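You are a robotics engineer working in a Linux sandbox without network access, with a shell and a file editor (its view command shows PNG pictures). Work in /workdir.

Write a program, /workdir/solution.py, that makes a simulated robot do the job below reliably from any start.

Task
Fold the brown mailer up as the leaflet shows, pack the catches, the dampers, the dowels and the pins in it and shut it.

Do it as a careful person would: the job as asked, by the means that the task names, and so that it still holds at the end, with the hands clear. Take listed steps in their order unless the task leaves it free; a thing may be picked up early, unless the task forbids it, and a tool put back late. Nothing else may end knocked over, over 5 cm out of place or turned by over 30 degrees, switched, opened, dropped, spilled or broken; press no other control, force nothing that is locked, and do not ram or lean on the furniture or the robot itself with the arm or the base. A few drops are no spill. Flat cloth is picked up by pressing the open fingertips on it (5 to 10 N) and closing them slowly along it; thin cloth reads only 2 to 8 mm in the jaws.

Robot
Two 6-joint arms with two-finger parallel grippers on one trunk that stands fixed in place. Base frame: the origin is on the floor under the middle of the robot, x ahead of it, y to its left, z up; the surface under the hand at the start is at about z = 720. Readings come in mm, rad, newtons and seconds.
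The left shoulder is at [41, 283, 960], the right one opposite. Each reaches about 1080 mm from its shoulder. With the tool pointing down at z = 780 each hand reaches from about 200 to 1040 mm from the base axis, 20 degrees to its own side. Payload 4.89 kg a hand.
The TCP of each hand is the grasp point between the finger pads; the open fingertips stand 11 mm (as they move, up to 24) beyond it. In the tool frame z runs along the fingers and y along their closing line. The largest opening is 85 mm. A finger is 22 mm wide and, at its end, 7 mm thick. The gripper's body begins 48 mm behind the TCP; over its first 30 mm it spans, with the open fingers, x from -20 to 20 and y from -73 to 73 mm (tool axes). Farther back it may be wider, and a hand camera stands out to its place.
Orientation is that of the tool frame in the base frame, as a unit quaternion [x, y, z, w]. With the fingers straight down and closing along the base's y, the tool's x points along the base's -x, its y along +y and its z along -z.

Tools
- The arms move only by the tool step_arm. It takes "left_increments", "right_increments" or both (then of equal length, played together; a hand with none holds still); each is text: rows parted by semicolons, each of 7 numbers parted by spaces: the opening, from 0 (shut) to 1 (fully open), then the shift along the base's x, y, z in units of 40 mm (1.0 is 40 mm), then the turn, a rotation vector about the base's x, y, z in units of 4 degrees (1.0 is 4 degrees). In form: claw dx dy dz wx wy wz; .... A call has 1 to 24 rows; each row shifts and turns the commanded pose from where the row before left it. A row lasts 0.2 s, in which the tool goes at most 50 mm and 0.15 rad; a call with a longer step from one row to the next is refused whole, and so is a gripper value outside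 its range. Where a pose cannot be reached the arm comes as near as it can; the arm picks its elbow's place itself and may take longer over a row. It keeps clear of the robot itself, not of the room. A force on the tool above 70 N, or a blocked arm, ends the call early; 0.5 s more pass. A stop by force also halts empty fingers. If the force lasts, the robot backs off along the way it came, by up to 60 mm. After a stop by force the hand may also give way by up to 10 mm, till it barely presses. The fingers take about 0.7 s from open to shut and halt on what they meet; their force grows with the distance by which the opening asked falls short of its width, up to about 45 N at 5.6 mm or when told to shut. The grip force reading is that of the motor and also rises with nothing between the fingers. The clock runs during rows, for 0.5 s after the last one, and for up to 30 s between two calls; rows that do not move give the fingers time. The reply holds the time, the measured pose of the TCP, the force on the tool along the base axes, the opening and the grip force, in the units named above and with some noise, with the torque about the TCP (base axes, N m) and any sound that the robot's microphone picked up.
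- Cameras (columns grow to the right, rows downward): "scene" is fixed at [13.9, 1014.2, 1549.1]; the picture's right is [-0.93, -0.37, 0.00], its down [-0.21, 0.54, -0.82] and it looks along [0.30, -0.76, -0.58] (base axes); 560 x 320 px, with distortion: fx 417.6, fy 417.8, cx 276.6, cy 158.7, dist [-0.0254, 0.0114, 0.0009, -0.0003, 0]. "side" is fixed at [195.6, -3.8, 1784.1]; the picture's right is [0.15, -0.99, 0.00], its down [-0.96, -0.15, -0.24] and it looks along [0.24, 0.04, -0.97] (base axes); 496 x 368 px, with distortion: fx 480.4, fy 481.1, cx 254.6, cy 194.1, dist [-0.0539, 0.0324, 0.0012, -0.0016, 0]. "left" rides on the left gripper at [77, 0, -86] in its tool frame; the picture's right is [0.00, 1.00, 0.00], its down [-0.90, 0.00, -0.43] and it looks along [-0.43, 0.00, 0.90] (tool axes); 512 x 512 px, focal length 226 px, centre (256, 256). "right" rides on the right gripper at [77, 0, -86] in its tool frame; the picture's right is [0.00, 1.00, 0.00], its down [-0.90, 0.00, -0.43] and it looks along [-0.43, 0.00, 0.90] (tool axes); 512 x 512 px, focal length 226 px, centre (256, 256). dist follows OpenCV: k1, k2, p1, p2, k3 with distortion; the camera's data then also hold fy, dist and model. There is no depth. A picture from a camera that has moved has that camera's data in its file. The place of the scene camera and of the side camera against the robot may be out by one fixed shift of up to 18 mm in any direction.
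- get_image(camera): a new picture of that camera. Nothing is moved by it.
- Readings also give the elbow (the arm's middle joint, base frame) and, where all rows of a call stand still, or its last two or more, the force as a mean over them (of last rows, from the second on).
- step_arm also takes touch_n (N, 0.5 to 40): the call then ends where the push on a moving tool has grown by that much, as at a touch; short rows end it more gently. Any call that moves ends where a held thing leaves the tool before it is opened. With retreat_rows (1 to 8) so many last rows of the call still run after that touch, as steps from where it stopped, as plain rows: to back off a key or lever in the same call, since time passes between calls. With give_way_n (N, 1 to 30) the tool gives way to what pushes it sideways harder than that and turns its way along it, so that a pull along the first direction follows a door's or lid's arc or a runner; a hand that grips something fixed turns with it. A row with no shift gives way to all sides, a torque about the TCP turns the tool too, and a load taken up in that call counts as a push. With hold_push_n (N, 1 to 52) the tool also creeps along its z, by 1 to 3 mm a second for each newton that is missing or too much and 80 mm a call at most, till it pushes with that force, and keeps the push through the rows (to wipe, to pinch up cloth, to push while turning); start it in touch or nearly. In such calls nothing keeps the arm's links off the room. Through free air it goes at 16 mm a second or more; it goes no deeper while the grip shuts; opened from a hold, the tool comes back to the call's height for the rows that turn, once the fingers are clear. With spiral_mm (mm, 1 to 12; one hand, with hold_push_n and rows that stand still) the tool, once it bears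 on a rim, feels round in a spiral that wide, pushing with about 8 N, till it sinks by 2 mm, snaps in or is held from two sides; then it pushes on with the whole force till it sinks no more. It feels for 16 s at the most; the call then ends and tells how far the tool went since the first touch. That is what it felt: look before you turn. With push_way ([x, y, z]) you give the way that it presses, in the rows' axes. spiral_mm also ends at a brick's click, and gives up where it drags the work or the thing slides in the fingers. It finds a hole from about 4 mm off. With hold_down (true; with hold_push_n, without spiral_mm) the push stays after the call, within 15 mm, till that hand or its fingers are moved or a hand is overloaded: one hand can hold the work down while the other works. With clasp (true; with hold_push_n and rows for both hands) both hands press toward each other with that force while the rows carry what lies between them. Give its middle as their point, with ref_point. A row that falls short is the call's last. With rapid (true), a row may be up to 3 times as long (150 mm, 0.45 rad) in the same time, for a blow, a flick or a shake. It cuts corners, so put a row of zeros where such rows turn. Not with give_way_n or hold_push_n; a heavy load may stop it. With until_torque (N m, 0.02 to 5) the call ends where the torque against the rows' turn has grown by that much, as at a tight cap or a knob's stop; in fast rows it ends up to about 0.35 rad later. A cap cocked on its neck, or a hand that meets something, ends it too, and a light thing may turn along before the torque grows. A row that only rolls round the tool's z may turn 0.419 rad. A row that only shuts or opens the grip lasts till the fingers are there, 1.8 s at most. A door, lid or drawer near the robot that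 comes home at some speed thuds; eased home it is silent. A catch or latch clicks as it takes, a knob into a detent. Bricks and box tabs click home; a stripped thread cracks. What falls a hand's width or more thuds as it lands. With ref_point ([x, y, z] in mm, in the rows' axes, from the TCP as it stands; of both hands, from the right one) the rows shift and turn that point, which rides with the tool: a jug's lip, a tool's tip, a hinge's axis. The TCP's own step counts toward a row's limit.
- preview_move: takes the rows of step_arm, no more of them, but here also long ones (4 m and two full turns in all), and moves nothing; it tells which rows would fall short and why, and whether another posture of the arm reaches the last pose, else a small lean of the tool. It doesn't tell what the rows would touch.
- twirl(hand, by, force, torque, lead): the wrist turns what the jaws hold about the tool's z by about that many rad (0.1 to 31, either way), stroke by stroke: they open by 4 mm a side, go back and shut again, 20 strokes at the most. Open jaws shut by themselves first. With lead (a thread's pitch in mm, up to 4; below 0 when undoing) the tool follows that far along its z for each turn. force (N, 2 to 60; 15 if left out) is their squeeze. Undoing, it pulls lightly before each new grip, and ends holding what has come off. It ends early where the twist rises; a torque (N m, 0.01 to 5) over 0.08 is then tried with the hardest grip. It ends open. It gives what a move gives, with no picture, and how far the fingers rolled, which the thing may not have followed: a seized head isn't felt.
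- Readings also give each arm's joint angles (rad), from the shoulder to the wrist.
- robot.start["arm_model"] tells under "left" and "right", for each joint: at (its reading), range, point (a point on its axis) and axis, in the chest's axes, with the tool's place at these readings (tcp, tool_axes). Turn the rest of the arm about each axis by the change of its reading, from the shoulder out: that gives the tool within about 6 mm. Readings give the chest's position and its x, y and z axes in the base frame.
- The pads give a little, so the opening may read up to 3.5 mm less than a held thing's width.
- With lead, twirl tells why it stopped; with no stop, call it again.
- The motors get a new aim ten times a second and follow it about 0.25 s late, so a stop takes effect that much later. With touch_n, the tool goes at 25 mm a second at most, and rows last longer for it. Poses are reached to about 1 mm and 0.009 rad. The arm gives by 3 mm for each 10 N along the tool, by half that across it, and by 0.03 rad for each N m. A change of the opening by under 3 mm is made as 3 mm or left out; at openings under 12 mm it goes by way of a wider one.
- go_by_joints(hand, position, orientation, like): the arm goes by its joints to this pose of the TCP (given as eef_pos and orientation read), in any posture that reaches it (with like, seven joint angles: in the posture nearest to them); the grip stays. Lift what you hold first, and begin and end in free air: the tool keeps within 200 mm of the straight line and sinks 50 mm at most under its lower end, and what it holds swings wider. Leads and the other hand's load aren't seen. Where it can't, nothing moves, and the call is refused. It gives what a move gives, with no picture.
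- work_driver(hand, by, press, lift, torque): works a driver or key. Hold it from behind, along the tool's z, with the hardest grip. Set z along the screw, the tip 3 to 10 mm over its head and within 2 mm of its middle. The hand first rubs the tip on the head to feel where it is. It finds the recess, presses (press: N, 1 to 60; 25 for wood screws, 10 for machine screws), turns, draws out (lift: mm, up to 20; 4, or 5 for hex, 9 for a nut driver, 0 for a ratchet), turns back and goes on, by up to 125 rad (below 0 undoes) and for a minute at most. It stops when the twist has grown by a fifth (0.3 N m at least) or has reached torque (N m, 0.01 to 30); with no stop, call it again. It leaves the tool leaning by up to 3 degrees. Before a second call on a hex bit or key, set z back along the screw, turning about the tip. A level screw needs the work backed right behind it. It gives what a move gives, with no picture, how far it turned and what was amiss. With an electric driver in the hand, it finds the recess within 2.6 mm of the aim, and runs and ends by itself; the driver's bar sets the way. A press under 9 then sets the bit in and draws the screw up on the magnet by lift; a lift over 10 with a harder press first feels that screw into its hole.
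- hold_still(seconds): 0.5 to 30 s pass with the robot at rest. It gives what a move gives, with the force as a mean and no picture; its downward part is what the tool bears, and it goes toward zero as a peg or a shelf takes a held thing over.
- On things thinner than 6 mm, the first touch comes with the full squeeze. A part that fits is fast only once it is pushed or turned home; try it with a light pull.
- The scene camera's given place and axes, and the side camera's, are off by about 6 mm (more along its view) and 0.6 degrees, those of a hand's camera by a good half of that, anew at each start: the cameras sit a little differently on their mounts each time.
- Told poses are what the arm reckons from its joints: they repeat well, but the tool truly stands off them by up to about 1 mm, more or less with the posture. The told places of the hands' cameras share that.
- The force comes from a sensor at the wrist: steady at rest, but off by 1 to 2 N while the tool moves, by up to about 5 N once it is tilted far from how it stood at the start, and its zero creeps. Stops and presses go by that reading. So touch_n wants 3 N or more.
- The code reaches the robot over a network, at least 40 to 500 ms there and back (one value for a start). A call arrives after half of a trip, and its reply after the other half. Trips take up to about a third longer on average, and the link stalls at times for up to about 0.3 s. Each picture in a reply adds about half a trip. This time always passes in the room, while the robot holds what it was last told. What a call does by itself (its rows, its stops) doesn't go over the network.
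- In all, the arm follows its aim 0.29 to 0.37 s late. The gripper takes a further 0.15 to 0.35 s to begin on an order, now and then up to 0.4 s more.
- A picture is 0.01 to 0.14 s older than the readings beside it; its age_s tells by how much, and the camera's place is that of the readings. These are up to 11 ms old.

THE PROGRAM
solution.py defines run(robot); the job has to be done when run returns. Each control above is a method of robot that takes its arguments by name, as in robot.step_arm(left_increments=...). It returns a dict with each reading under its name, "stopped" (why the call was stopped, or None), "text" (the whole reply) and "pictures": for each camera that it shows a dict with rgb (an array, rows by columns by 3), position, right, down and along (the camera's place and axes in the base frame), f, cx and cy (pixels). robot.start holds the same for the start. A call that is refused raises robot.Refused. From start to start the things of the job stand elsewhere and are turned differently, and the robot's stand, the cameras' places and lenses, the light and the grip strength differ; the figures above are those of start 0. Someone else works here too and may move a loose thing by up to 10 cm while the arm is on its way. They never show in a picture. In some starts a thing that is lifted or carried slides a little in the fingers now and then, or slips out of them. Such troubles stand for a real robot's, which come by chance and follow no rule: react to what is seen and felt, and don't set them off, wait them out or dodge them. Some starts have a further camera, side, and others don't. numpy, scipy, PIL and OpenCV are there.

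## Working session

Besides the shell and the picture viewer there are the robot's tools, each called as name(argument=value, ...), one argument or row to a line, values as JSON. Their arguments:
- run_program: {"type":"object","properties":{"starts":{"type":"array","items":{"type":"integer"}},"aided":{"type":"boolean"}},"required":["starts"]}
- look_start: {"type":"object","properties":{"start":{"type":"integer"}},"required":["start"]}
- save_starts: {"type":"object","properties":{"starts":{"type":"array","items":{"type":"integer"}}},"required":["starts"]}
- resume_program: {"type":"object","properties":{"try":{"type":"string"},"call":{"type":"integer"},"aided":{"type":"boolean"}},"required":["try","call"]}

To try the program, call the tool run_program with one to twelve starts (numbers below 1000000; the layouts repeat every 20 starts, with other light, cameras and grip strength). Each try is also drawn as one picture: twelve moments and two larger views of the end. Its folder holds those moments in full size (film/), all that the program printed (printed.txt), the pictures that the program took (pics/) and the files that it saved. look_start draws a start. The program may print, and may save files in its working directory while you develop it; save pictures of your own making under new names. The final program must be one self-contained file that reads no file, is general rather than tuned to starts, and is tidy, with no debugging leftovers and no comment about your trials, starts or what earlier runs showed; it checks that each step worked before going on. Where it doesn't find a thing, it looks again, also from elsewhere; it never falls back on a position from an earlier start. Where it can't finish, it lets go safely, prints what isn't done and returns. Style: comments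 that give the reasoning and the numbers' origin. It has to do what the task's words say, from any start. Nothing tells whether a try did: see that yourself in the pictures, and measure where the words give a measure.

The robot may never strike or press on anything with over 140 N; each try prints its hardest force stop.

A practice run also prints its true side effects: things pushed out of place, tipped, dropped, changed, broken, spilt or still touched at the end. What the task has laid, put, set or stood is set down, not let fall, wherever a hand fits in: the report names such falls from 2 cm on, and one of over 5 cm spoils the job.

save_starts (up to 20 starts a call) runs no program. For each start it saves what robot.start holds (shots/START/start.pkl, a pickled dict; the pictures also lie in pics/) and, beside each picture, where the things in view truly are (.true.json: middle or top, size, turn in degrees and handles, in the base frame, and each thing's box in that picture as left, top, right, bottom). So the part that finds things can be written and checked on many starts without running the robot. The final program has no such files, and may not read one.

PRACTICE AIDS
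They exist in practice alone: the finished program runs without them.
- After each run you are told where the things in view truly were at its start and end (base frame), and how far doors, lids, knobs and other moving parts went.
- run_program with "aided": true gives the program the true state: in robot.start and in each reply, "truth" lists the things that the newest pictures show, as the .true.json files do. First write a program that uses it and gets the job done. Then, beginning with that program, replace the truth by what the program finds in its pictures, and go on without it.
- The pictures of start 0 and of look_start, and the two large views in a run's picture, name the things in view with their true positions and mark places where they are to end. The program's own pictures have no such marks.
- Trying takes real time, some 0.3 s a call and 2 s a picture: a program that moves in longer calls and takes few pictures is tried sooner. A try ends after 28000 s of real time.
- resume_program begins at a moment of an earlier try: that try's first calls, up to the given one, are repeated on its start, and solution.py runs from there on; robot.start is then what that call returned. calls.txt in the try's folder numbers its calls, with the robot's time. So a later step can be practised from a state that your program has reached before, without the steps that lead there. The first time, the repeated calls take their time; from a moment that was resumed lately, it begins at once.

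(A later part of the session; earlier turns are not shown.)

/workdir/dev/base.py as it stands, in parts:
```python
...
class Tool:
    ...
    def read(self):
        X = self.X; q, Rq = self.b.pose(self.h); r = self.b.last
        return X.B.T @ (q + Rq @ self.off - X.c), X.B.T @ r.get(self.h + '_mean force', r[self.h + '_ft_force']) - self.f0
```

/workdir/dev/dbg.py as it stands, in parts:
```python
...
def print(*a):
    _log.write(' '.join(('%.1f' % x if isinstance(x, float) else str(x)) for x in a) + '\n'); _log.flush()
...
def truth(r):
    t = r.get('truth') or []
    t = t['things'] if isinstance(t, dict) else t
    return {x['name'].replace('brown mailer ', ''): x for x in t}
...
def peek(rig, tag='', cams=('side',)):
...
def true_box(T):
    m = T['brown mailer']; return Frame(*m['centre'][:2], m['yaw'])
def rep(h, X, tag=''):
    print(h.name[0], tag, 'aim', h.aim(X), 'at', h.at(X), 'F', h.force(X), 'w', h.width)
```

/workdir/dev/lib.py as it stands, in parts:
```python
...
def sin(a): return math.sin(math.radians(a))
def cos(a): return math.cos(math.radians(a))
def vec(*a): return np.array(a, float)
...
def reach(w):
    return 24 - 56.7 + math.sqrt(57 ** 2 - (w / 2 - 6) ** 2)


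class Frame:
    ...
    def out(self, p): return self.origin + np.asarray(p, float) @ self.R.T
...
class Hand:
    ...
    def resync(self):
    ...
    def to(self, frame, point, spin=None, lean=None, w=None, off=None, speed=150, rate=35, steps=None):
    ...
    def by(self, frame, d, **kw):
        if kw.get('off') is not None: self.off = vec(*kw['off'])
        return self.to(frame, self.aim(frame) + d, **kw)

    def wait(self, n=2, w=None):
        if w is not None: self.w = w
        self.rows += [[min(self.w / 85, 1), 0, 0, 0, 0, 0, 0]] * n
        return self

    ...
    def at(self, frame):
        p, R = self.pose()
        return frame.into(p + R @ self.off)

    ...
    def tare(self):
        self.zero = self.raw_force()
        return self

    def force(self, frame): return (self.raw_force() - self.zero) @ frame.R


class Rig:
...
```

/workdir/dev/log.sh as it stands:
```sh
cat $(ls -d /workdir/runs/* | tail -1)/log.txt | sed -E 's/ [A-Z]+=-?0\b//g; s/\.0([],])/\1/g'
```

```bash
cd /workdir; sh dev/log.sh; sed -n '50,54p' runs/023_start15/calls.txt | cut -c1-150
```

```text
#1  FW=17 ([454, 10, 721], -97, 0)
l  aim [-60.  68.   0.] at [-60.6  68.3   5.5] F [-3.8 -4.2 14.7] w 0.3
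r 10 aim [ 30.  -99.   47.6] at [ 30.2 -99.6  46.7] F [ 0.5 -0.6 -1.6] w 50.8
#7  BW=9 FW=21 LOW=1 ([456, 9, 730], -97, 9)
r 25 aim [ 30.  -81.4  86.3] at [ 30.  -82.1  84.9] F [ 1.2 -2.  -1.9] w 50.8
#9  BW=22 FW=26 LOW=2 ([460, 8, 742], -97, 22)
r 45 aim [ 30.  -44.1 127.8] at [ 30.2 -44.8 127.1] F [ 1.1 -1.9 -0.9] w 50.8
#11  BW=43 FW=26 LOW=2 ([471, 6, 759], -96, 43)
#13 slid BW=44 FW=22 LOW=2 ([472, 6, 759], -96, 44)
r  aim [ 30.  -31.5 102.8] at [ 30.2 -32.8 102.1] F [-0.1 -3.   0.5] w 51.3
#15 pinched BW=45 FW=16 LOW=3 ([473, 6, 760], -96, 46)
r  aim [ 30.  -30.3 103.4] at [ 29.6 -30.4 102. ] F [0.3 0.5 0.5] w 3.2
#18 free BW=37 FW=20 LOW=1 ([475, 5, 763], -96, 42)
{'name': 'brown mailer front wall', 'centre': [422, 11, 824], 'moves': 'turns', 'axis': [0.11, 0.99, 0], 'pivot': [435, 10, 800], 'now': 19.9, 'shut_open': [90, 0]}
off [ 0.3  0.1 31.4]
r 60 aim [ 30.  -40.    2.5] at [ 30.3 -40.4   2.1] F [0.1 1.  2.5] w 3.2
#20 held BW=16 FW=59 LOW=1 ROW=1 ([467, 6, 722], -96, 0)
#22 back 20 BW=16 FW=49 LOW=1 ROW=1 ([467, 6, 722], -97, 0)
r  aim [ 30.  -40.    2.5] at [ 30.  -41.    2.3] F [0.6 0.4 2.2] w 3.2
#24 back 30 BW=16 FW=49 LOW=1 ROW=1 ([467, 6, 722], -97, 0)
r  aim [ 30.  -40.    2.5] at [ 30.  -41.    2.4] F [0.8 0.4 1.6] w 3.2
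#26 back 40 BW=16 FW=49 LOW=1 ROW=1 ([467, 6, 722], -97, 0)
r  aim [ 30.  -40.    2.5] at [ 30.  -41.    2.4] F [0.7 0.4 1.6] w 3.2
r 90 aim [ 30.  -40.    2.5] at [ 30.1 -40.3   2.3] F [-0.9  0.4  1.9] w 2.9
#28 held BW=18 FW=89 ([467, 6, 721], -97, 0)
#30 back 20 BW=18 FW=70 ([468, 5, 721], -97, 0)
r  aim [ 30.  -40.    2.5] at [ 30.4 -40.5   2.4] F [-0.3  0.1  1.2] w 2.9
#32 back 30 BW=18 FW=60 ([468, 6, 721], -97, 0)
r  aim [ 30.  -40.    2.5] at [ 30.1 -40.3   2.3] F [0.1 0.4 2. ] w 2.9
#34 back 40 BW=18 FW=50 ([467, 6, 721], -97, 0)
r  aim [ 30.  -40.    2.5] at [ 30.  -41.1   2.1] F [0.8 0.4 3.4] w 2.9
r 110 aim [ 30.  -40.    2.5] at [ 29.9 -40.8   2.5] F [-1.5  2.1  0.5] w 2.9
#36 held BW=19 FW=110 ([467, 6, 722], -97, 0)
#38 back 20 BW=19 FW=90 ([467, 6, 721], -97, 0)
r  aim [ 30.  -40.    2.5] at [ 29.9 -40.8   2.5] F [-0.9  2.   1.7] w 2.9
#40 back 30 BW=18 FW=80 ([467, 6, 722], -97, 0)
r  aim [ 30.  -40.    2.5] at [ 29.8 -40.8   2.5] F [-0.4  1.   1.6] w 2.9
#42 back 40 BW=18 FW=70 ([467, 6, 721], -97, 0)
r  aim [ 30.  -40.    2.5] at [ 30.3 -41.    2.6] F [-1.   0.3  2.4] w 2.9
r 130 aim [ 30.  -40.    2.5] at [ 29.8 -40.3   2.8] F [-1.5  2.9 -0.4] w 2.9
#44 held BW=19 FW=130 ([466, 6, 722], -97, 0)
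#46 back 20 BW=18 FW=110 ([467, 6, 721], -97, 0)
r  aim [ 30.  -40.    2.5] at [ 29.9 -40.6   2.7] F [-1.1  2.5  0.5] w 2.9
#48 back 30 BW=18 FW=100 ([466, 6, 721], -97, 0)
r  aim [ 30.  -40.    2.5] at [ 30.  -41.    2.6] F [-1.4  2.   0. ] w 2.9
#50 back 40 BW=18 FW=90 ([467, 6, 721], -97, 0)
r  aim [ 30.  -40.    2.5] at [ 29.7 -41.    2.8] F [-1.1  2.7  1.7] w 2.9
r 145 aim [ 30.  -40.    2.5] at [ 28.4 -39.9   7.6] F [-1.  -4.7 23.5] w 3.5
#52 held BW=19 FW=138 LFE=-6 RFE=-6 ROW=1 ([467, 7, 724], -97, 2)
#54 back 20 BW=18 FW=125 LFE=-1 RFE=-1 ROW=1 ([466, 6, 721], -97, 0)
r  aim [ 30.  -40.    2.5] at [ 29.4 -40.7   2.8] F [-1.6  3.2  1.9] w 2.9
#56 back 30 BW=18 FW=115 LFE=-1 RFE=-1 ROW=1 ([466, 6, 721], -97, 0)
r  aim [ 30.  -40.    2.5] at [ 29.6 -40.8   3.3] F [-1.1  2.7  1.4] w 2.9
#58 back 40 BW=18 FW=105 LFE=-1 RFE=-1 ROW=1 ([466, 6, 721], -97, 0)
r  aim [ 30.  -40.    2.5] at [ 29.3 -40.6   3. ] F [-1.5  1.4  3.1] w 2.9
#60 end BW=18 FW=78 LFE=-1 RFE=-1 ROW=1 ([470, 6, 739], -97, 18)
50 90.5 s get_image
51 93.9 s step_arm
52 94.1 s get_image
53 99.0 s step_arm
54 99.2 s get_image
```

```bash
cd /workdir
grep -n "" runs/024_start15/calls.txt | sed -n '68,72p' | cut -c1-100
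cat > dev/e6.py <<'EOF'
def run(robot):
    rig = Rig(robot); L, R = rig.left, rig.right; C = ('right',)
    X = Frame(454, 10, -97); x = 30
    R.angles[0] = 263; R.resync(); R.w = 0; R.off = vec(0, 0, 31.4)
    tq = lambda: np.round(vec(*rig.last['right_ft_torque']) @ X.R * 1000)
    def rest(tag):
        R.to(X, (x, -40, 2.5), lean=(0, -52), speed=30, rate=30).wait(4).run(); peek(rig, 'REST ' + tag, C)
    def fold(th, hold=0):
        R.to(X, (x, -40, 2.5), lean=(0, th - 90), speed=30, rate=30).wait(3).run(); print(th, R.force(X), tq())
        while hold > 0: rig.last = robot.hold_still(seconds=30); hold -= 30; print('  ', R.force(X), tq())
    for th in (40, 60, 80, 100, 120): fold(th)
    for th in (110, 100, 90, 80, 70, 60): fold(th)
    rest('120')
    fold(120, 60); rest('120 for 60 s')
    for k in range(3): fold(120); fold(70)
    rest('120 x3')
    R.to(X, (x, -40, 2.5), lean=(0, -20)).wait(5, w=30).by(X, (0, -30, 90)).run(); peek(rig, 'end', C)
    R.to(X, (x, -40, 150), w=0).run()
    for th in (40, 60, 70, 80, 90, 100, 110, 120):
        R.to(X, (x, -40, 150), lean=(0, th - 90)).wait(3).run(); print('air', th, R.force(X), tq())
    W = Frame(0, 0, -90); R.off = vec(0, 0, 24)
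    for spin, lean in ((0, 0), (-90, 0), (0, -20), (0, -45)):
      for yy in (0, 200):
        R.to(W, (yy, 400, 100), spin, (0, lean)).run()
        for z in (-15, 30, 70, 120):
            rows = '0 0 0 %f 0 0 0; 0 -3 0 0 0 0 0' % ((z - 100) / 40) + '; 0 -.25 0 0 0 0 0' * 22
            t = robot.preview_move(right_increments=rows)['text']
            import re
            m = re.search(r'[Rr]ows? (\d+)', t)
            print('spin', spin, 'lean', lean, 'y', -yy, 'z', z, 'x min', m and 280 - 10 * (int(m.group(1)) - 3), t[:150] if z == -15 and yy == 0 else '')
EOF
cat dev/lib.py dev/dbg.py dev/e6.py > solution.py
```

```text
68:68 126.7 s step_arm
69:69 126.9 s get_image
70:70 127.3 s get_image
71:71 131.8 s step_arm
72:72 132.1 s get_image
```

resume_program(
  try="024_start15",
  call=70,
  aided=true,
)

```text
start 15: the program ran to its end; ended at 297 s after 77 calls; force stops 0; side effects: none; picture: runs/025_start15/film.png
truly, at the start (base frame, mm): brown mailer middle [435.0, 15.0, 721.0], turned -97.0 degrees; catches middle [494.0, 334.0, 729.0], turned -6.0 degrees; brown mailer inside top [439.0, 14.0, 723.0], turned -97.0 degrees; dampers middle [599.0, 290.0, 729.0], turned 107.0 degrees; dowels middle [502.0, -266.0, 729.0], turned 2.0 degrees; pins middle [390.0, -317.0, 729.0], turned -91.0 degrees; brown mailer right lid wing middle [583.0, -111.0, 721.0], turned to 0.0 degrees (shut 90.0, open 0.0); brown mailer right back ear middle [500.0, -113.0, 721.0], turned to 0.0 degrees (shut 90.0, open 0.0); brown mailer tuck flap middle [671.0, -14.0, 721.0], turned to -0.0 degrees (shut 90.0, open 0.0); mailer leaflet middle [822.0, 32.0, 853.0], turned -80.0 degrees; brown mailer lid middle [595.0, -5.0, 721.0], turned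 to -0.0 degrees (shut 90.0, open 0.0); brown mailer right inner wall middle [412.0, -171.0, 721.0], turned to 0.0 degrees (shut 90.0, open 0.0); brown mailer left lid wing middle [609.0, 101.0, 721.0], turned to 0.0 degrees (shut 90.0, open 0.0); brown mailer right wall top middle [416.0, -141.0, 721.0], turned to 0.0 degrees (shut 90.0, open 0.0); brown mailer back wall middle [516.0, 5.0, 721.0], turned to -0.0 degrees (shut 90.0, open 0.0); brown mailer right outer wall middle [420.0, -111.0, 721.0], turned to -0.0 degrees (shut 90.0, open 0.0)
truly, at the end (base frame, mm): brown mailer middle [458.0, 6.0, 737.0], turned -98.0 degrees; catches middle [494.0, 334.0, 729.0], turned -6.0 degrees; brown mailer inside top [462.0, 6.0, 737.0], turned -98.0 degrees; dampers middle [599.0, 290.0, 729.0], turned 107.0 degrees; dowels middle [502.0, -266.0, 729.0], turned 2.0 degrees; pins middle [390.0, -317.0, 729.0], turned -91.0 degrees; brown mailer right front ear middle [388.0, -103.0, 778.0], turned to -0.0 degrees (shut 90.0, open 0.0); brown mailer right inner wall middle [432.0, -179.0, 738.0], turned to -0.0 degrees (shut 90.0, open 0.0); brown mailer right wall top middle [436.0, -149.0, 737.0], turned to -0.0 degrees (shut 90.0, open 0.0); brown mailer right outer wall middle [441.0, -118.0, 737.0], turned to 0.4 degrees (shut 90.0, open 0.0); brown mailer left inner wall middle [485.0, 192.0, 738.0], turned to -0.0 degrees (shut 90.0, open 0.0); brown mailer left wall top middle [480.0, 162.0, 737.0], turned to -0.0 degrees (shut 90.0, open 0.0); brown mailer left outer wall middle [476.0, 131.0, 737.0], turned to 0.5 degrees (shut 90.0, open 0.0); brown mailer left back ear middle [552.0, 113.0, 722.0], turned to 0.3 degrees (shut 90.0, open 0.0); brown mailer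 left front ear middle [421.0, 131.0, 778.0], turned to -0.0 degrees (shut 90.0, open 0.0); brown mailer right back ear middle [519.0, -122.0, 722.0], turned to 0.1 degrees (shut 90.0, open 0.0)
truly, parts that move: brown mailer right lid wing turns from 90 (shut) to 0 (open) degrees: 0 at the start, 0 to 0 on the way, 0 at the end; brown mailer right back ear turns from 90 (shut) to 0 (open) degrees: 0 at the start, 0 to 0.1 on the way, 0.1 at the end; brown mailer tuck flap turns from 90 (shut) to 0 (open) degrees: -0 at the start, -0 to -0 on the way, -0 at the end; brown mailer lid turns from 90 (shut) to 0 (open) degrees: -0 at the start, -0 to 0.3 on the way, 0.3 at the end; brown mailer right inner wall turns from 90 (shut) to 0 (open) degrees: 0 at the start, 0 to 0 on the way, -0 at the end; brown mailer left lid wing turns from 90 (shut) to 0 (open) degrees: 0 at the start, 0 to 0.2 on the way, 0.2 at the end; brown mailer right wall top turns from 90 (shut) to 0 (open) degrees: 0 at the start, 0 to 0 on the way, -0 at the end; brown mailer back wall turns from 90 (shut) to 0 (open) degrees: -0 at the start, -0 to 45.4 on the way, 16.6 at the end
```

```bash
cd /workdir; sh dev/log.sh
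```

```text
NOTE 1 ["right hand out of reach, approached as far as the arm can: row 14 (row 14: the arm would meet the robot's body; short by 3.0 mm and 0.017 rad)"]
40 [2.3 0.3 5.3] [218. -54. 120.]
60 [ 0.8 -1.7  2.6] [ 377. -115.   40.]
80 [-0.3 -0.8  2. ] [ 287. -207.  -20.]
100 [-0.2  0.2  1.1] [ 124. -186.   30.]
120 [-0.5  1.3  0.7] [-107. -195.   70.]
110 [-0.3  1.3  0.3] [ -39. -176.   30.]
100 [-0.5  0.9  0.4] [  -9. -172.   30.]
90 [-0.4  0.8  0.5] [   8. -150.   20.]
80 [0.  0.4 1.1] [  56. -124.  -20.]
70 [ 0.3 -0.3  1.3] [ 41. -86. -40.]
60 [ 0.6 -0.9  1.7] [ 46. -45. -40.]
#13 REST 120 BW=17 FW=40 LOW=1 ROW=1 ([469, 5, 723], -97, 1)
120 [-1.2  1.   0.5] [-133. -147.  170.]
   [-0.7  1.9 -0. ] [-160. -171.  120.]
   [-0.7  1.8 -0.1] [-187.  -33.  120.]
#16 REST 120 for 60 s BW=17 FW=46 ROW=1 ([470, 4, 728], -97, 4)
120 [-0.6  0.7  0.1] [-155.  112.   80.]
70 [ 0.2 -0.2  1.4] [ 61.  -3. -20.]
120 [-1.1  0.9  0.3] [-145. -129.  210.]
70 [ 0.4 -0.5  1. ] [130.  87.   0.]
120 [-1.2  0.8  0.4] [-101.  -83.  120.]
70 [ 0.4 -0.6  1.2] [ 96.  42. -10.]
#24 REST 120 x3 BW=17 FW=46 ([472, 5, 727], -97, 5)
#26 end BW=17 FW=68 ([458, 6, 737], -98, 16)
air 40 [ 1.5 -1.7  2.9] [-53.  24.  50.]
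air 60 [ 0.6 -1.7  0.4] [175. -29. -20.]
air 70 [ 0.3 -1.4  0.7] [180.  12. -20.]
air 80 [-0.4 -1.3 -0.1] [191. -77. -20.]
air 90 [-0.5 -0.6 -0.4] [ 67. -52.   0.]
air 100 [-1.  -0.3 -0.4] [   7. -140.   60.]
air 110 [-1.1  0.7 -0.6] [-190.  -94.  120.]
air 120 [-0.7  1.1 -0.7] [-207.  -36.  120.]
spin 0 lean 0 y 0 z -15 x min 220 right hand would fall short: row 9, 10, 11, 12, 13, 14, 15, 16, 17, 18, 19, 20, 21, 22, 23, 24 (row 9: the arm would meet the robot's body; short by 1
spin 0 lean 0 y 0 z 30 x min 190 
spin 0 lean 0 y 0 z 70 x min 170 
spin 0 lean 0 y 0 z 120 x min None 
spin 0 lean 0 y -200 z -15 x min 220 
spin 0 lean 0 y -200 z 30 x min 210 
spin 0 lean 0 y -200 z 70 x min 170 
spin 0 lean 0 y -200 z 120 x min None 
spin -90 lean 0 y 0 z -15 x min 180 right hand would fall short: row 13, 14, 15, 16, 17, 18, 19, 20, 21, 22, 23, 24 (row 13: the arm would meet the robot's body; short by 11.0 mm and 0.0
spin -90 lean 0 y 0 z 30 x min 180 
spin -90 lean 0 y 0 z 70 x min 180 
spin -90 lean 0 y 0 z 120 x min None 
spin -90 lean 0 y -200 z -15 x min 250 
spin -90 lean 0 y -200 z 30 x min 240 
spin -90 lean 0 y -200 z 70 x min 210 
spin -90 lean 0 y -200 z 120 x min None 
spin 0 lean -20 y 0 z -15 x min 250 right hand would fall short: row 6, 7, 8, 9, 10, 11, 12, 13, 14, 15, 16, 17, 18, 19, 20, 21, 22, 23, 24 (row 6: the arm would meet the robot's body; s
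spin 0 lean -20 y 0 z 30 x min 220 
spin 0 lean -20 y 0 z 70 x min 180 
spin 0 lean -20 y 0 z 120 x min 70 
spin 0 lean -20 y -200 z -15 x min 290 
spin 0 lean -20 y -200 z 30 x min 290 
spin 0 lean -20 y -200 z 70 x min 290 
spin 0 lean -20 y -200 z 120 x min 240 
spin 0 lean -45 y 0 z -15 x min 290 right hand would fall short: row 2, 3, 4, 5, 6, 7, 8, 9, 10, 11, 12, 13, 14, 15, 16, 17, 18, 19, 20, 21, 22, 23, 24 (row 2: the arm would meet the rob
spin 0 lean -45 y 0 z 30 x min 270 
spin 0 lean -45 y 0 z 70 x min 190 
spin 0 lean -45 y 0 z 120 x min 180 
spin 0 lean -45 y -200 z -15 x min 300 
spin 0 lean -45 y -200 z 30 x min 290 
spin 0 lean -45 y -200 z 70 x min 290 
spin 0 lean -45 y -200 z 120 x min 290 
```

```bash
cd /workdir
cat > dev/ops.py <<'EOF'


BALL = 3.0
TIP = (0, 0, 24 - BALL)
BOARD = 2.7


def polar(r, a): return vec(r * cos(a), r * sin(a))


def press(hand, X, x, y, spin, lean, newtons=18):
    """Hold the card down with the shut fingertips."""
    hand.to(X, (x, y, 22), spin, lean, w=0, off=TIP).wait(3).run().tare()
    hand.to(X, (x, y, 12), speed=25).to(X, (x, y, 5), speed=6).wait(2).run()
    for _ in range(5):
        f = hand.force(X)
        if abs(f[2] - newtons) < 3 and np.hypot(*f[:2]) < 2.5:
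            break
        step = vec(f[0] / 6, f[1] / 6, (f[2] - newtons) / 3) if f[2] > 2 else vec(0, 0, -4)
        hand.by(X, step, speed=6).wait(2).run()
    rep(hand, X, 'press')


def front_edge(x, back, front):
    """The front wall's edge while the back wall lies flat and the two creases stand at these angles."""
    y, z = (54, BOARD / 2) + polar(108, 180 - back) + polar(55, 180 - back - front)
    return vec(x, y, z)


def lift_front(rig, X):
    H, P = rig.left, rig.right
    x, w = 25, 60
    H.to(X, (x - 10, 72, 80), -180, (-30, 0), w=0, off=TIP)
    P.to(X, (x, -117, 80), 0, (0, -4), w=w, off=(0, w / 2 + BALL, reach(w) - BALL)).run()
    press(H, X, x - 10, 72, -180, (-30, 0), 20)
    P.to(X, (x, -117, 9)).wait(3).run().tare()
    P.to(X, (x, -117, 1.8), speed=5).wait(2).run(); rep(P, X)
    z = P.at(X)[2] - 1
    for y in np.arange(-113.5, -103, .7):
        P.to(X, (x, y, z), speed=5).wait(2).run()
        if P.force(X)[1] < -7: break
    rep(P, X); rep(H, X); last = 0
    for a in (2, 6, 12, 18, 25):
        for b in np.linspace(last, a, 7)[1:]:
            inward = y + 109 + np.interp(b, [2, 20], [0, 5])
            P.to(X, front_edge(x, b, min(.45 * b, 9)) + (0, inward * cos(1.2 * b), z - .5 - inward * sin(1.2 * b)), lean=(0, -np.interp(b, [.5, 6], [4, 34])), speed=12, rate=15)
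        P.wait(2).run(); rep(P, X, a); peek(rig, '', ('right',)); last = a
    P.to(X, (x, -130, 30), speed=40).wait(2).run(); peek(rig, 'rel', ('right',)); rep(H, X)
EOF
cat > dev/main.py <<'EOF'
def run(robot):
    rig = Rig(robot); L, R = rig.left, rig.right
    X = true_box(truth(robot.start))
    lift_front(rig, X)
EOF
cat > dev/mk.sh <<'EOF'
cd /workdir; cat dev/lib.py dev/dbg.py dev/ops.py dev/main.py > solution.py; python3 -m py_compile solution.py
EOF
sh dev/mk.sh
```

```text
(no output)
```

run_program(
  starts=[15],
  aided=true,
)

```text
start 15: the program ran to its end; ended at 52 s after 27 calls; force stops 0; side effects: wr box back is still touched; picture: runs/026_start15/film.png
truly, at the start (base frame, mm): brown mailer middle [435.0, 15.0, 721.0], turned -97.0 degrees; catches middle [494.0, 334.0, 729.0], turned -6.0 degrees; brown mailer inside top [439.0, 14.0, 723.0], turned -97.0 degrees; dampers middle [599.0, 290.0, 729.0], turned 107.0 degrees; dowels middle [502.0, -266.0, 729.0], turned 2.0 degrees; pins middle [390.0, -317.0, 729.0], turned -91.0 degrees; brown mailer right lid wing middle [583.0, -111.0, 721.0], turned to 0.0 degrees (shut 90.0, open 0.0); brown mailer right back ear middle [500.0, -113.0, 721.0], turned to 0.0 degrees (shut 90.0, open 0.0); brown mailer tuck flap middle [671.0, -14.0, 721.0], turned to -0.0 degrees (shut 90.0, open 0.0); mailer leaflet middle [822.0, 32.0, 853.0], turned -80.0 degrees; brown mailer lid middle [595.0, -5.0, 721.0], turned to -0.0 degrees (shut 90.0, open 0.0); brown mailer right inner wall middle [412.0, -171.0, 721.0], turned to 0.0 degrees (shut 90.0, open 0.0); brown mailer left lid wing middle [609.0, 101.0, 721.0], turned to 0.0 degrees (shut 90.0, open 0.0);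 brown mailer right wall top middle [416.0, -141.0, 721.0], turned to 0.0 degrees (shut 90.0, open 0.0); brown mailer back wall middle [516.0, 5.0, 721.0], turned to -0.0 degrees (shut 90.0, open 0.0); brown mailer right outer wall middle [420.0, -111.0, 721.0], turned to -0.0 degrees (shut 90.0, open 0.0)
truly, at the end (base frame, mm): brown mailer middle [436.0, 14.0, 726.0], turned -97.0 degrees; catches middle [494.0, 334.0, 729.0], turned -6.0 degrees; brown mailer inside top [440.0, 14.0, 727.0], turned -97.0 degrees; dampers middle [599.0, 290.0, 729.0], turned 107.0 degrees; dowels middle [502.0, -266.0, 729.0], turned 2.0 degrees; pins middle [390.0, -317.0, 729.0], turned -91.0 degrees; brown mailer back wall middle [517.0, 5.0, 721.0], turned to 4.6 degrees (shut 90.0, open 0.0); brown mailer front wall middle [356.0, 24.0, 733.0], turned to 0.6 degrees (shut 90.0, open 0.0); brown mailer lid middle [596.0, -5.0, 722.0], turned to 0.1 degrees (shut 90.0, open 0.0); brown mailer right front ear middle [343.0, -94.0, 733.0], turned to -0.0 degrees (shut 90.0, open 0.0); brown mailer right back ear middle [501.0, -113.0, 722.0], turned to 0.1 degrees (shut 90.0, open 0.0); brown mailer left back ear middle [530.0, 122.0, 721.0], turned to 0.1 degrees (shut 90.0, open 0.0); brown mailer right lid wing middle [584.0, -111.0, 722.0], turned to 0.1 degrees (shut 90.0, open 0.0); brown mailer right outer wall middle [421.0, -111.0, 726.0], turned to 1.0 degrees (shut 90.0, open 0.0); brown mailer left lid wing middle [610.0, 101.0, 722.0], turned to 0.1 degrees (shut 90.0, open 0.0); brown mailer left outer wall middle [451.0, 139.0, 726.0], turned to 1.0 degrees (shut 90.0, open 0.0)
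truly, parts that move: brown mailer right lid wing turns from 90 (shut) to 0 (open) degrees: 0 at the start, 0 to 0.1 on the way, 0.1 at the end; brown mailer right back ear turns from 90 (shut) to 0 (open) degrees: 0 at the start, 0 to 0.1 on the way, 0.1 at the end; brown mailer tuck flap turns from 90 (shut) to 0 (open) degrees: -0 at the start, -0 to -0 on the way, -0 at the end; brown mailer lid turns from 90 (shut) to 0 (open) degrees: -0 at the start, -0 to 0.1 on the way, 0.1 at the end; brown mailer right inner wall turns from 90 (shut) to 0 (open) degrees: 0 at the start, 0 to 0 on the way, 0 at the end; brown mailer left lid wing turns from 90 (shut) to 0 (open) degrees: 0 at the start, 0 to 0.1 on the way, 0.1 at the end; brown mailer right wall top turns from 90 (shut) to 0 (open) degrees: 0 at the start, 0 to 0 on the way, 0 at the end; brown mailer back wall turns from 90 (shut) to 0 (open) degrees: -0 at the start, -0 to 24.8 on the way, 4.6 at the end
```

```bash
cd /workdir; sh dev/log.sh
```

```text
l press aim [14.9 71.3  3.6] at [15.1 72.7 10.6] F [-0.6 -1.1 17.9] w 0.0
r  aim [  25.  -117.     1.8] at [  25.3 -117.5    2.7] F [-0.4  0.2  1.8] w 60.3
r  aim [  25.  -107.9    1.7] at [  25.2 -110.7    2.4] F [-0.4 -7.6  1.6] w 62.1
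l  aim [14.9 71.3  3.6] at [15.1 72.8 10.7] F [-0.5 -0.5 17.4] w 0.0
r 2 aim [  25.  -107.8    9.1] at [  25.4 -110.2    8.6] F [ 0.6 -5.7 -0.9] w 61.5
#17  BW=2 ([435, 14, 724], -97, 2)
r 6 aim [  25.  -105.6   21.9] at [  25.3 -108.5   21.8] F [ 1.3 -7.9  0.2] w 62.1
#19  BW=6 FW=2 ROW=1 ([436, 14, 728], -97, 6)
r 12 aim [  25.  -100.4   40.5] at [  25.5 -104.2   40.5] F [  2.3 -11.9   1.2] w 62.9
#21  BW=12 FW=5 ROW=1 ([437, 14, 733], -97, 12)
r 18 aim [ 25.  -93.   58.1] at [ 25.  -98.   58.4] F [  2.3 -13.8   2.8] w 63.5
#23  BW=18 FW=8 LOW=2 ROW=2 ([438, 14, 738], -97, 18)
r 25 aim [ 25.  -84.2  75.9] at [ 25.4 -89.2  77.5] F [  0.9 -14.8   5. ] w 63.5
#25  BW=25 FW=8 LOW=2 ROW=2 ([441, 14, 744], -97, 25)
#27 rel BW=5 FW=1 LOW=1 ROW=1 ([436, 14, 726], -97, 5)
l  aim [14.9 71.3  3.6] at [14.8 73.9 10.3] F [-0.5  2.5 16.8] w 0.0
```

```bash
cd /workdir; cat >> dev/ops.py <<'EOF'


def fold_back(rig, X, hinge_y):
    H, P = rig.left, rig.right
    x, w = 25, 50
    P.to(X, (x, -122, 14), 0, (0, -34), w=w, off=(0, w / 2, reach(w) - 12), speed=60)
    for b in np.arange(4, 55.1, 3):
        P.to(X, front_edge(x, b, 3), speed=50)
    P.to(X, front_edge(x, 55, 0), lean=(0, -35), off=(0, w / 2 - BOARD / 2, 24 - 63), speed=40)
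    P.to(X, front_edge(x, 55, 0), w=14, off=(0, 7 - BOARD / 2, 24 - 63), steps=4).wait(2)
    P.to(X, front_edge(x, 55, 0), w=0, off=(0, 0, 24 - 63), steps=2).wait(4).run()
    rep(P, X, 'pinch'); peek(rig, '', ('right',))
    H.by(X, (0, 0, 12), speed=30).by(X, (-80, 40, 40)).to(X, (-300, 0, 200), -90, (0, 0)).run()
    hinge = (0, 0, 124)
    P.to(X, (x, 54, 1), lean=(0, 0), off=hinge).wait(2).run(); rep(P, X, 'up'); peek(rig, '', ('right', 'side'))
    P.to(X, (x, hinge_y, 1.5), speed=60).to(X, (x, hinge_y, 1), lean=(0, 66), rate=25).wait(2).run(); rep(P, X, 'over'); peek(rig, '', ('side', 'left'))
    P.to(X, (x, hinge_y, 1.5), lean=(0, 0)).to(X, (x, 54, 1.5), speed=60).wait(4, w=20).run(); peek(rig, 'rest', ('side', 'left'))
EOF
cat > dev/main.py <<'EOF'
def run(robot):
    rig = Rig(robot); L, R = rig.left, rig.right
    X = Frame(435, 15, -97)
    L.angles[0] = 83; R.angles[0] = 263; L.resync(); R.resync(); L.off = vec(*TIP); L.w = 0
    fold_back(rig, X, -100)
EOF
sh dev/mk.sh
```

```text
(no output)
```

resume_program(
  try="026_start15",
  call=27,
  aided=true,
)

```text
start 15: the program ran to its end; ended at 87 s after 15 calls; force stops 0; side effects: wr box front is still touched; picture: runs/027_start15/film.png
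truly, at the start (base frame, mm): brown mailer middle [435.0, 15.0, 721.0], turned -97.0 degrees; catches middle [494.0, 334.0, 729.0], turned -6.0 degrees; brown mailer inside top [439.0, 14.0, 723.0], turned -97.0 degrees; dampers middle [599.0, 290.0, 729.0], turned 107.0 degrees; dowels middle [502.0, -266.0, 729.0], turned 2.0 degrees; pins middle [390.0, -317.0, 729.0], turned -91.0 degrees; brown mailer right lid wing middle [583.0, -111.0, 721.0], turned to 0.0 degrees (shut 90.0, open 0.0); brown mailer right back ear middle [500.0, -113.0, 721.0], turned to 0.0 degrees (shut 90.0, open 0.0); brown mailer tuck flap middle [671.0, -14.0, 721.0], turned to -0.0 degrees (shut 90.0, open 0.0); mailer leaflet middle [822.0, 32.0, 853.0], turned -80.0 degrees; brown mailer lid middle [595.0, -5.0, 721.0], turned to -0.0 degrees (shut 90.0, open 0.0); brown mailer right inner wall middle [412.0, -171.0, 721.0], turned to 0.0 degrees (shut 90.0, open 0.0); brown mailer left lid wing middle [609.0, 101.0, 721.0], turned to 0.0 degrees (shut 90.0, open 0.0); brown mailer right wall top middle [416.0, -141.0, 721.0], turned to 0.0 degrees (shut 90.0, open 0.0); brown mailer back wall middle [516.0, 5.0, 721.0], turned to -0.0 degrees (shut 90.0, open 0.0); brown mailer right outer wall middle [420.0, -111.0, 721.0], turned to -0.0 degrees (shut 90.0, open 0.0)
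truly, at the end (base frame, mm): brown mailer middle [484.0, 8.0, 781.0], turned -97.0 degrees; catches middle [494.0, 334.0, 729.0], turned -6.0 degrees; brown mailer inside top [486.0, 8.0, 777.0], turned -97.0 degrees; dampers middle [599.0, 290.0, 729.0], turned 107.0 degrees; dowels middle [502.0, -266.0, 729.0], turned 2.0 degrees; pins middle [390.0, -317.0, 729.0], turned -91.0 degrees; brown mailer front wall middle [482.0, 8.0, 863.0], turned to -1.0 degrees (shut 90.0, open 0.0); brown mailer right front ear middle [468.0, -109.0, 861.0], turned to -0.0 degrees (shut 90.0, open 0.0); brown mailer right outer wall middle [469.0, -117.0, 781.0], turned to -0.8 degrees (shut 90.0, open 0.0); brown mailer back wall middle [513.0, 5.0, 724.0], turned to 82.6 degrees (shut 90.0, open 0.0); brown mailer left front ear middle [496.0, 126.0, 861.0], turned to -0.0 degrees (shut 90.0, open 0.0); brown mailer right wall top middle [465.0, -148.0, 781.0], turned to -0.0 degrees (shut 90.0, open 0.0); brown mailer right back ear middle [497.0, -113.0, 725.0], turned to 0.0 degrees (shut 90.0, open 0.0); brown mailer lid middle [592.0, -5.0, 725.0], turned to 10.4 degrees (shut 90.0, open 0.0); brown mailer left outer wall middle [499.0, 133.0, 781.0], turned to -0.9 degrees (shut 90.0, open 0.0); brown mailer right inner wall middle [461.0, -178.0, 781.0], turned to -0.0 degrees (shut 90.0, open 0.0)
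truly, parts that move: brown mailer right lid wing turns from 90 (shut) to 0 (open) degrees: 0 at the start, 0 to 0.3 on the way, 0.3 at the end; brown mailer right back ear turns from 90 (shut) to 0 (open) degrees: 0 at the start, -5.9 to 0.1 on the way, 0 at the end; brown mailer tuck flap turns from 90 (shut) to 0 (open) degrees: -0 at the start, -0 to 0.1 on the way, 0.1 at the end; brown mailer lid turns from 90 (shut) to 0 (open) degrees: -0 at the start, -0 to 29.6 on the way, 10.4 at the end; brown mailer right inner wall turns from 90 (shut) to 0 (open) degrees: 0 at the start, 0 to 0 on the way, -0 at the end; brown mailer left lid wing turns from 90 (shut) to 0 (open) degrees: 0 at the start, 0 to 0.1 on the way, 0.1 at the end; brown mailer right wall top turns from 90 (shut) to 0 (open) degrees: 0 at the start, 0 to 0 on the way, -0 at the end; brown mailer back wall turns from 90 (shut) to 0 (open) degrees: -0 at the start, -0 to 139.8 on the way, 82.6 at the end
```

```bash
cd /workdir; sh dev/log.sh
```

```text
r pinch aim [ 25.  -39.5 134.9] at [ 24.4 -39.4 135. ] F [ 0.9 -1.1  2.1] w 2.9
#3  BW=54 LOW=2 ROW=2 ([458, 12, 766], -97, 54)
r up aim [25. 54.  1.] at [25.4 55.3  2.5] F [-1.  -1.2  2.8] w 3.5
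#7  BW=80 FW=8 LOW=1 L=2 ROW=1 ([496, 7, 776], -97, 81)
r over aim [  25. -100.    1.] at [ 24.9 -99.1   7.4] F [-0.3  8.4 13.3] w 4.1
#11  BW=140 FW=-12 L=30 RBE=-6 ROW=-1 ([382, 20, 759], -97, 169)
#15 rest BW=83 FW=-1 LOW=-1 L=10 ROW=-1 ([484, 8, 781], -97, 89)
```

```bash
cd /workdir
python3 - <<'EOF'
s=open('dev/ops.py').read()
s=s[:s.index("    P.to(X, (x, 54, 1), lean=(0, 0), off=hinge)")]
s+='''    P.to(X, (x, 54, 1), lean=(0, 0), off=hinge)
    P.to(X, (x, hinge_y, 1), speed=60).to(X, (x, hinge_y, .5), lean=(0, 45), rate=25).wait(2).run(); rep(P, X, 'over'); peek(rig, '', ('side', 'left'))
    P.to(X, (x, hinge_y, 1.5), lean=(0, 0)).wait(3, w=16).run(); peek(rig, 'rest', ('side', 'left'))


def fold_front(rig, X, hinge_y, X1):
    P = rig.right; x = 25
    P.to(X, (x, hinge_y, 109.5), off=(0, 0, 44), speed=60).wait(5, w=0)
    for b in np.arange(85, -1, -5):
        y, z = (hinge_y, BOARD / 2) + polar(108, 180 - b)
        P.to(X, (x, y, z), lean=(0, np.interp(b, [0, 50, 90], [-10, -40, 0])), speed=60)
    P.wait(2).run(); rep(P, X, 'down'); peek(rig, '', ('side', 'left'))
    P.to(X1, (x, -54, 2), 0, (0, 0), speed=60)
    P.to(X1, (x, -54, .5), lean=(0, 45), rate=25).wait(2).run(); rep(P, X1, 'over'); peek(rig, '', ('side', 'left'))
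    P.to(X1, (x, -54, .5), lean=(20, 0)).wait(2).run(); rep(P, X1, 'back'); peek(rig, '', ('side', 'left'))


def fold_ears(rig, X, P, s):
    spin = -90 + 90 * s
    for t in (-1, 1):
        P.to(X, (s * 200, t * 90, 60), spin, (s * 40, 0), w=0, off=TIP).to(X, (s * 133, t * 85, 20))
        for a in np.arange(-20, 101, 10):
            u, v = polar(38, a)
            P.to(X, (s * (95 + u), t * (54 - v), 20), speed=40)
        P.wait(2).run(); peek(rig, 'ear', ('side', P.name))
        P.to(X, (s * 150, t * 10, 25), speed=80).to(X, (s * 200, t * 10, 60))
    P.wait(1).run(); peek(rig, 'ears', ('side', P.name))


def pinch_front(rig, X, H, s):
    H.to(X, (s * 25, -60, 90), -90 + 90 * s, (s * 20, 0), w=40, off=(0, 0, 24))
    H.to(X, (s * 25, -57, 22), speed=60).to(X, (s * 25, -54, 22), w=0, steps=5).wait(2).by(X, (0, 0, -1)).wait(2).run(); rep(H, X, 'pinch')


def let_go(X, H, s):
    H.wait(4, w=30).by(X, (s * 25, -5, 75)).to(X, (s * 260, -20, 200), lean=(0, 0)).run()


def rock(rig, X, H, s):
    x = s * 25
    for side in (-1, 1):
        p, R = H.p, H.R
        lean = s * 20
        off = R.T @ (X.out((side * 98, -54, 1)) - p)
        H.to(X, (side * 98, -54, 1), off=off)
        H.to(X, (side * 98, -54, .5), lean=(lean + side * (45 if side == s else 55), 0), rate=20).wait(2).run(); rep(H, X, 'rock'); peek(rig, '', ('side', 'right'))
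        H.to(X, (side * 98, -54, 1), lean=(lean, 0), rate=25).wait(2).run(); peek(rig, '', ('side', 'right'))
'''
open('dev/ops.py','w').write(s)
EOF
cat > dev/main.py <<'EOF'
def run(robot):
    rig = Rig(robot); L, R = rig.left, rig.right
    X = Frame(435, 15, -97); X1 = Frame(440, 20, -90)
    L.angles[0] = 83; R.angles[0] = 263; L.resync(); R.resync(); L.off = vec(*TIP); L.w = 0
    fold_back(rig, X, -20)
    fold_front(rig, X, -20 + 60, X1) if 0 else None
    R.wait(5, w=0).to(X, (25, 54, 1.5), speed=60).wait(3, w=16)
    fold_front(rig, X, 54, X1)
    fold_ears(rig, X1, L, -1)
    pinch_front(rig, X1, L, -1); let_go(X1, R, 1)
    fold_ears(rig, X1, R, 1)
    R.to(X1, (330, -20, 260), -90, (0, 0)).run()
    rock(rig, X1, L, -1)
EOF
sh dev/mk.sh
```

```text
(no output)
```

resume_program(
  try="026_start15",
  call=27,
  aided=true,
)

```text
start 15: the program ran to its end; ended at 173 s after 57 calls; force stops 0; side effects: wr box front is still touched; picture: runs/028_start15/film.png
truly, at the start (base frame, mm): brown mailer middle [435.0, 15.0, 721.0], turned -97.0 degrees; catches middle [494.0, 334.0, 729.0], turned -6.0 degrees; brown mailer inside top [439.0, 14.0, 723.0], turned -97.0 degrees; dampers middle [599.0, 290.0, 729.0], turned 107.0 degrees; dowels middle [502.0, -266.0, 729.0], turned 2.0 degrees; pins middle [390.0, -317.0, 729.0], turned -91.0 degrees; brown mailer right lid wing middle [583.0, -111.0, 721.0], turned to 0.0 degrees (shut 90.0, open 0.0); brown mailer right back ear middle [500.0, -113.0, 721.0], turned to 0.0 degrees (shut 90.0, open 0.0); brown mailer tuck flap middle [671.0, -14.0, 721.0], turned to -0.0 degrees (shut 90.0, open 0.0); mailer leaflet middle [822.0, 32.0, 853.0], turned -80.0 degrees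; brown mailer lid middle [595.0, -5.0, 721.0], turned to -0.0 degrees (shut 90.0, open 0.0); brown mailer right inner wall middle [412.0, -171.0, 721.0], turned to 0.0 degrees (shut 90.0, open 0.0); brown mailer left lid wing middle [609.0, 101.0, 721.0], turned to 0.0 degrees (shut 90.0, open 0.0); brown mailer right wall top middle [416.0, -141.0, 721.0], turned to 0.0 degrees (shut 90.0, open 0.0); brown mailer back wall middle [516.0, 5.0, 721.0], turned to -0.0 degrees (shut 90.0, open 0.0); brown mailer right outer wall middle [420.0, -111.0, 721.0], turned to -0.0 degrees (shut 90.0, open 0.0)
truly, at the end (base frame, mm): brown mailer middle [437.0, 11.0, 725.0], turned -90.0 degrees; catches middle [494.0, 334.0, 729.0], turned -6.0 degrees; brown mailer inside top [441.0, 11.0, 727.0], turned -90.0 degrees; dampers middle [599.0, 290.0, 729.0], turned 107.0 degrees; dowels middle [502.0, -266.0, 729.0], turned 2.0 degrees; pins middle [390.0, -317.0, 729.0], turned -91.0 degrees; brown mailer front wall middle [383.0, 12.0, 753.0], turned to 90.2 degrees (shut 90.0, open 0.0); brown mailer left front ear middle [401.0, 121.0, 747.0], turned to 52.5 degrees (shut 90.0, open 0.0); brown mailer left outer wall middle [436.0, 137.0, 721.0], turned to 2.4 degrees (shut 90.0, open 0.0); brown mailer back wall middle [504.0, 12.0, 750.0], turned to 60.6 degrees (shut 90.0, open 0.0); brown mailer left back ear middle [491.0, 126.0, 751.0], turned to 38.1 degrees (shut 90.0, open 0.0); brown mailer left wall top middle [436.0, 168.0, 722.0], turned to 1.1 degrees (shut 90.0, open 0.0); brown mailer right front ear middle [405.0, -91.0, 756.0], turned to 69.1 degrees (shut 90.0, open 0.0); brown mailer left inner wall middle [436.0, 198.0, 723.0], turned to 1.2 degrees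 (shut 90.0, open 0.0); brown mailer lid middle [543.0, 15.0, 819.0], turned to -0.0 degrees (shut 90.0, open 0.0); brown mailer right back ear middle [485.0, -91.0, 763.0], turned to 67.5 degrees (shut 90.0, open 0.0)
truly, parts that move: brown mailer right lid wing turns from 90 (shut) to 0 (open) degrees: 0 at the start, 0 to 0.8 on the way, 0.8 at the end; brown mailer right back ear turns from 90 (shut) to 0 (open) degrees: 0 at the start, -0.1 to 128 on the way, 67.5 at the end; brown mailer tuck flap turns from 90 (shut) to 0 (open) degrees: -0 at the start, -0 to 0.1 on the way, 0.1 at the end; brown mailer lid turns from 90 (shut) to 0 (open) degrees: -0 at the start, -0.6 to 0.9 on the way, -0 at the end; brown mailer right inner wall turns from 90 (shut) to 0 (open) degrees: 0 at the start, 0 to 0.4 on the way, 0.4 at the end; brown mailer left lid wing turns from 90 (shut) to 0 (open) degrees: 0 at the start, 0 to 0.3 on the way, 0.3 at the end; brown mailer right wall top turns from 90 (shut) to 0 (open) degrees: 0 at the start, 0 to 0.8 on the way, 0.8 at the end; brown mailer back wall turns from 90 (shut) to 0 (open) degrees: -0 at the start, -0 to 134.6 on the way, 60.6 at the end
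```

```bash
cd /workdir; sh dev/log.sh
```

```text
r pinch aim [ 25.  -39.5 134.9] at [ 24.4 -39.3 134.8] F [-0.2 -1.1  2.1] w 2.9
#3  BW=54 LOW=2 ROW=2 ([458, 12, 766], -97, 55)
r over aim [ 25.  -20.    0.5] at [ 24.4 -19.6   2.1] F [0.  3.7 4. ] w 2.9
#7  BW=135 L=1 ([453, 12, 760], -97, 135)
#10 rest BW=86 ([415, 17, 776], -97, 86)
r down aim [ 25.  -54.    1.3] at [ 23.8 -53.4   2. ] F [-0.2 -0.8  2.4] w 2.9
#14  BW=61 FW=79 ([435, 12, 722], -97, 1)
r over aim [ 25.  -54.    0.5] at [ 24.5 -52.9   1.4] F [-0.3  1.6  2.1] w 2.9
#17  BW=56 FW=135 LFE=-1 L=-1 RFE=-1 ([441, 17, 721], -90, 0)
r back aim [ 25.  -54.    0.5] at [ 24.6 -53.8   1.4] F [-2.8  2.9  4.4] w 3.2
#20  BW=57 FW=90 LFE=-1 L=-1 RFE=-1 ROW=1 ([440, 8, 721], -90, 0)
#24 ear BW=57 FW=90 LFE=101 RFE=-1 ROW=1 ([440, 8, 722], -90, 0)
#28 ear BW=51 FW=90 LBE=76 LFE=53 RFE=-1 ROW=1 ([441, 7, 721], -90, 0)
#31 ears BW=51 FW=90 LBE=38 LFE=53 RFE=-1 ROW=1 ([440, 8, 722], -90, 0)
l pinch aim [-25. -54.  21.] at [-24.5 -55.8  14.2] F [1.8 3.2 2.9] w 3.2
#37 ear BW=56 FW=91 LFE=53 RFE=131 ([436, 9, 721], -90, 0)
#41 ear BW=71 FW=91 LFE=53 RBE=128 RFE=70 RLW=1 RWT=1 ([436, 11, 722], -90, 0)
#44 ears BW=67 FW=91 LBE=38 LFE=53 RBE=68 RFE=70 RWT=1 ([436, 11, 722], -90, 0)
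l rock aim [-98.  -54.    0.5] at [-98.8 -56.8  -6.4] F [ 3.9 -0.3  4.5] w 3.2
#48  BW=66 FW=86 LBE=38 LFE=54 LIW=6 LOW=10 LWT=9 RFE=70 ([436, 43, 779], -92, 25)
#51  BW=63 FW=91 LBE=38 LFE=53 LIW=1 LOW=1 LWT=1 RBE=68 RFE=70 ([436, 11, 723], -90, 1)
l rock aim [ 98.  -54.    0.5] at [ 98.1 -56.8  -6.4] F [-1.9  0.1  2.3] w 3.2
#54  BW=63 FW=86 LBE=38 LFE=53 LIW=1 LWT=1 RBE=68 RFE=79 ROW=37 ([436, -40, 792], -89, 41)
#57  BW=61 FW=90 LBE=38 LFE=52 LIW=1 LOW=2 LWT=1 RBE=68 RFE=69 ([437, 11, 725], -90, 2)
```

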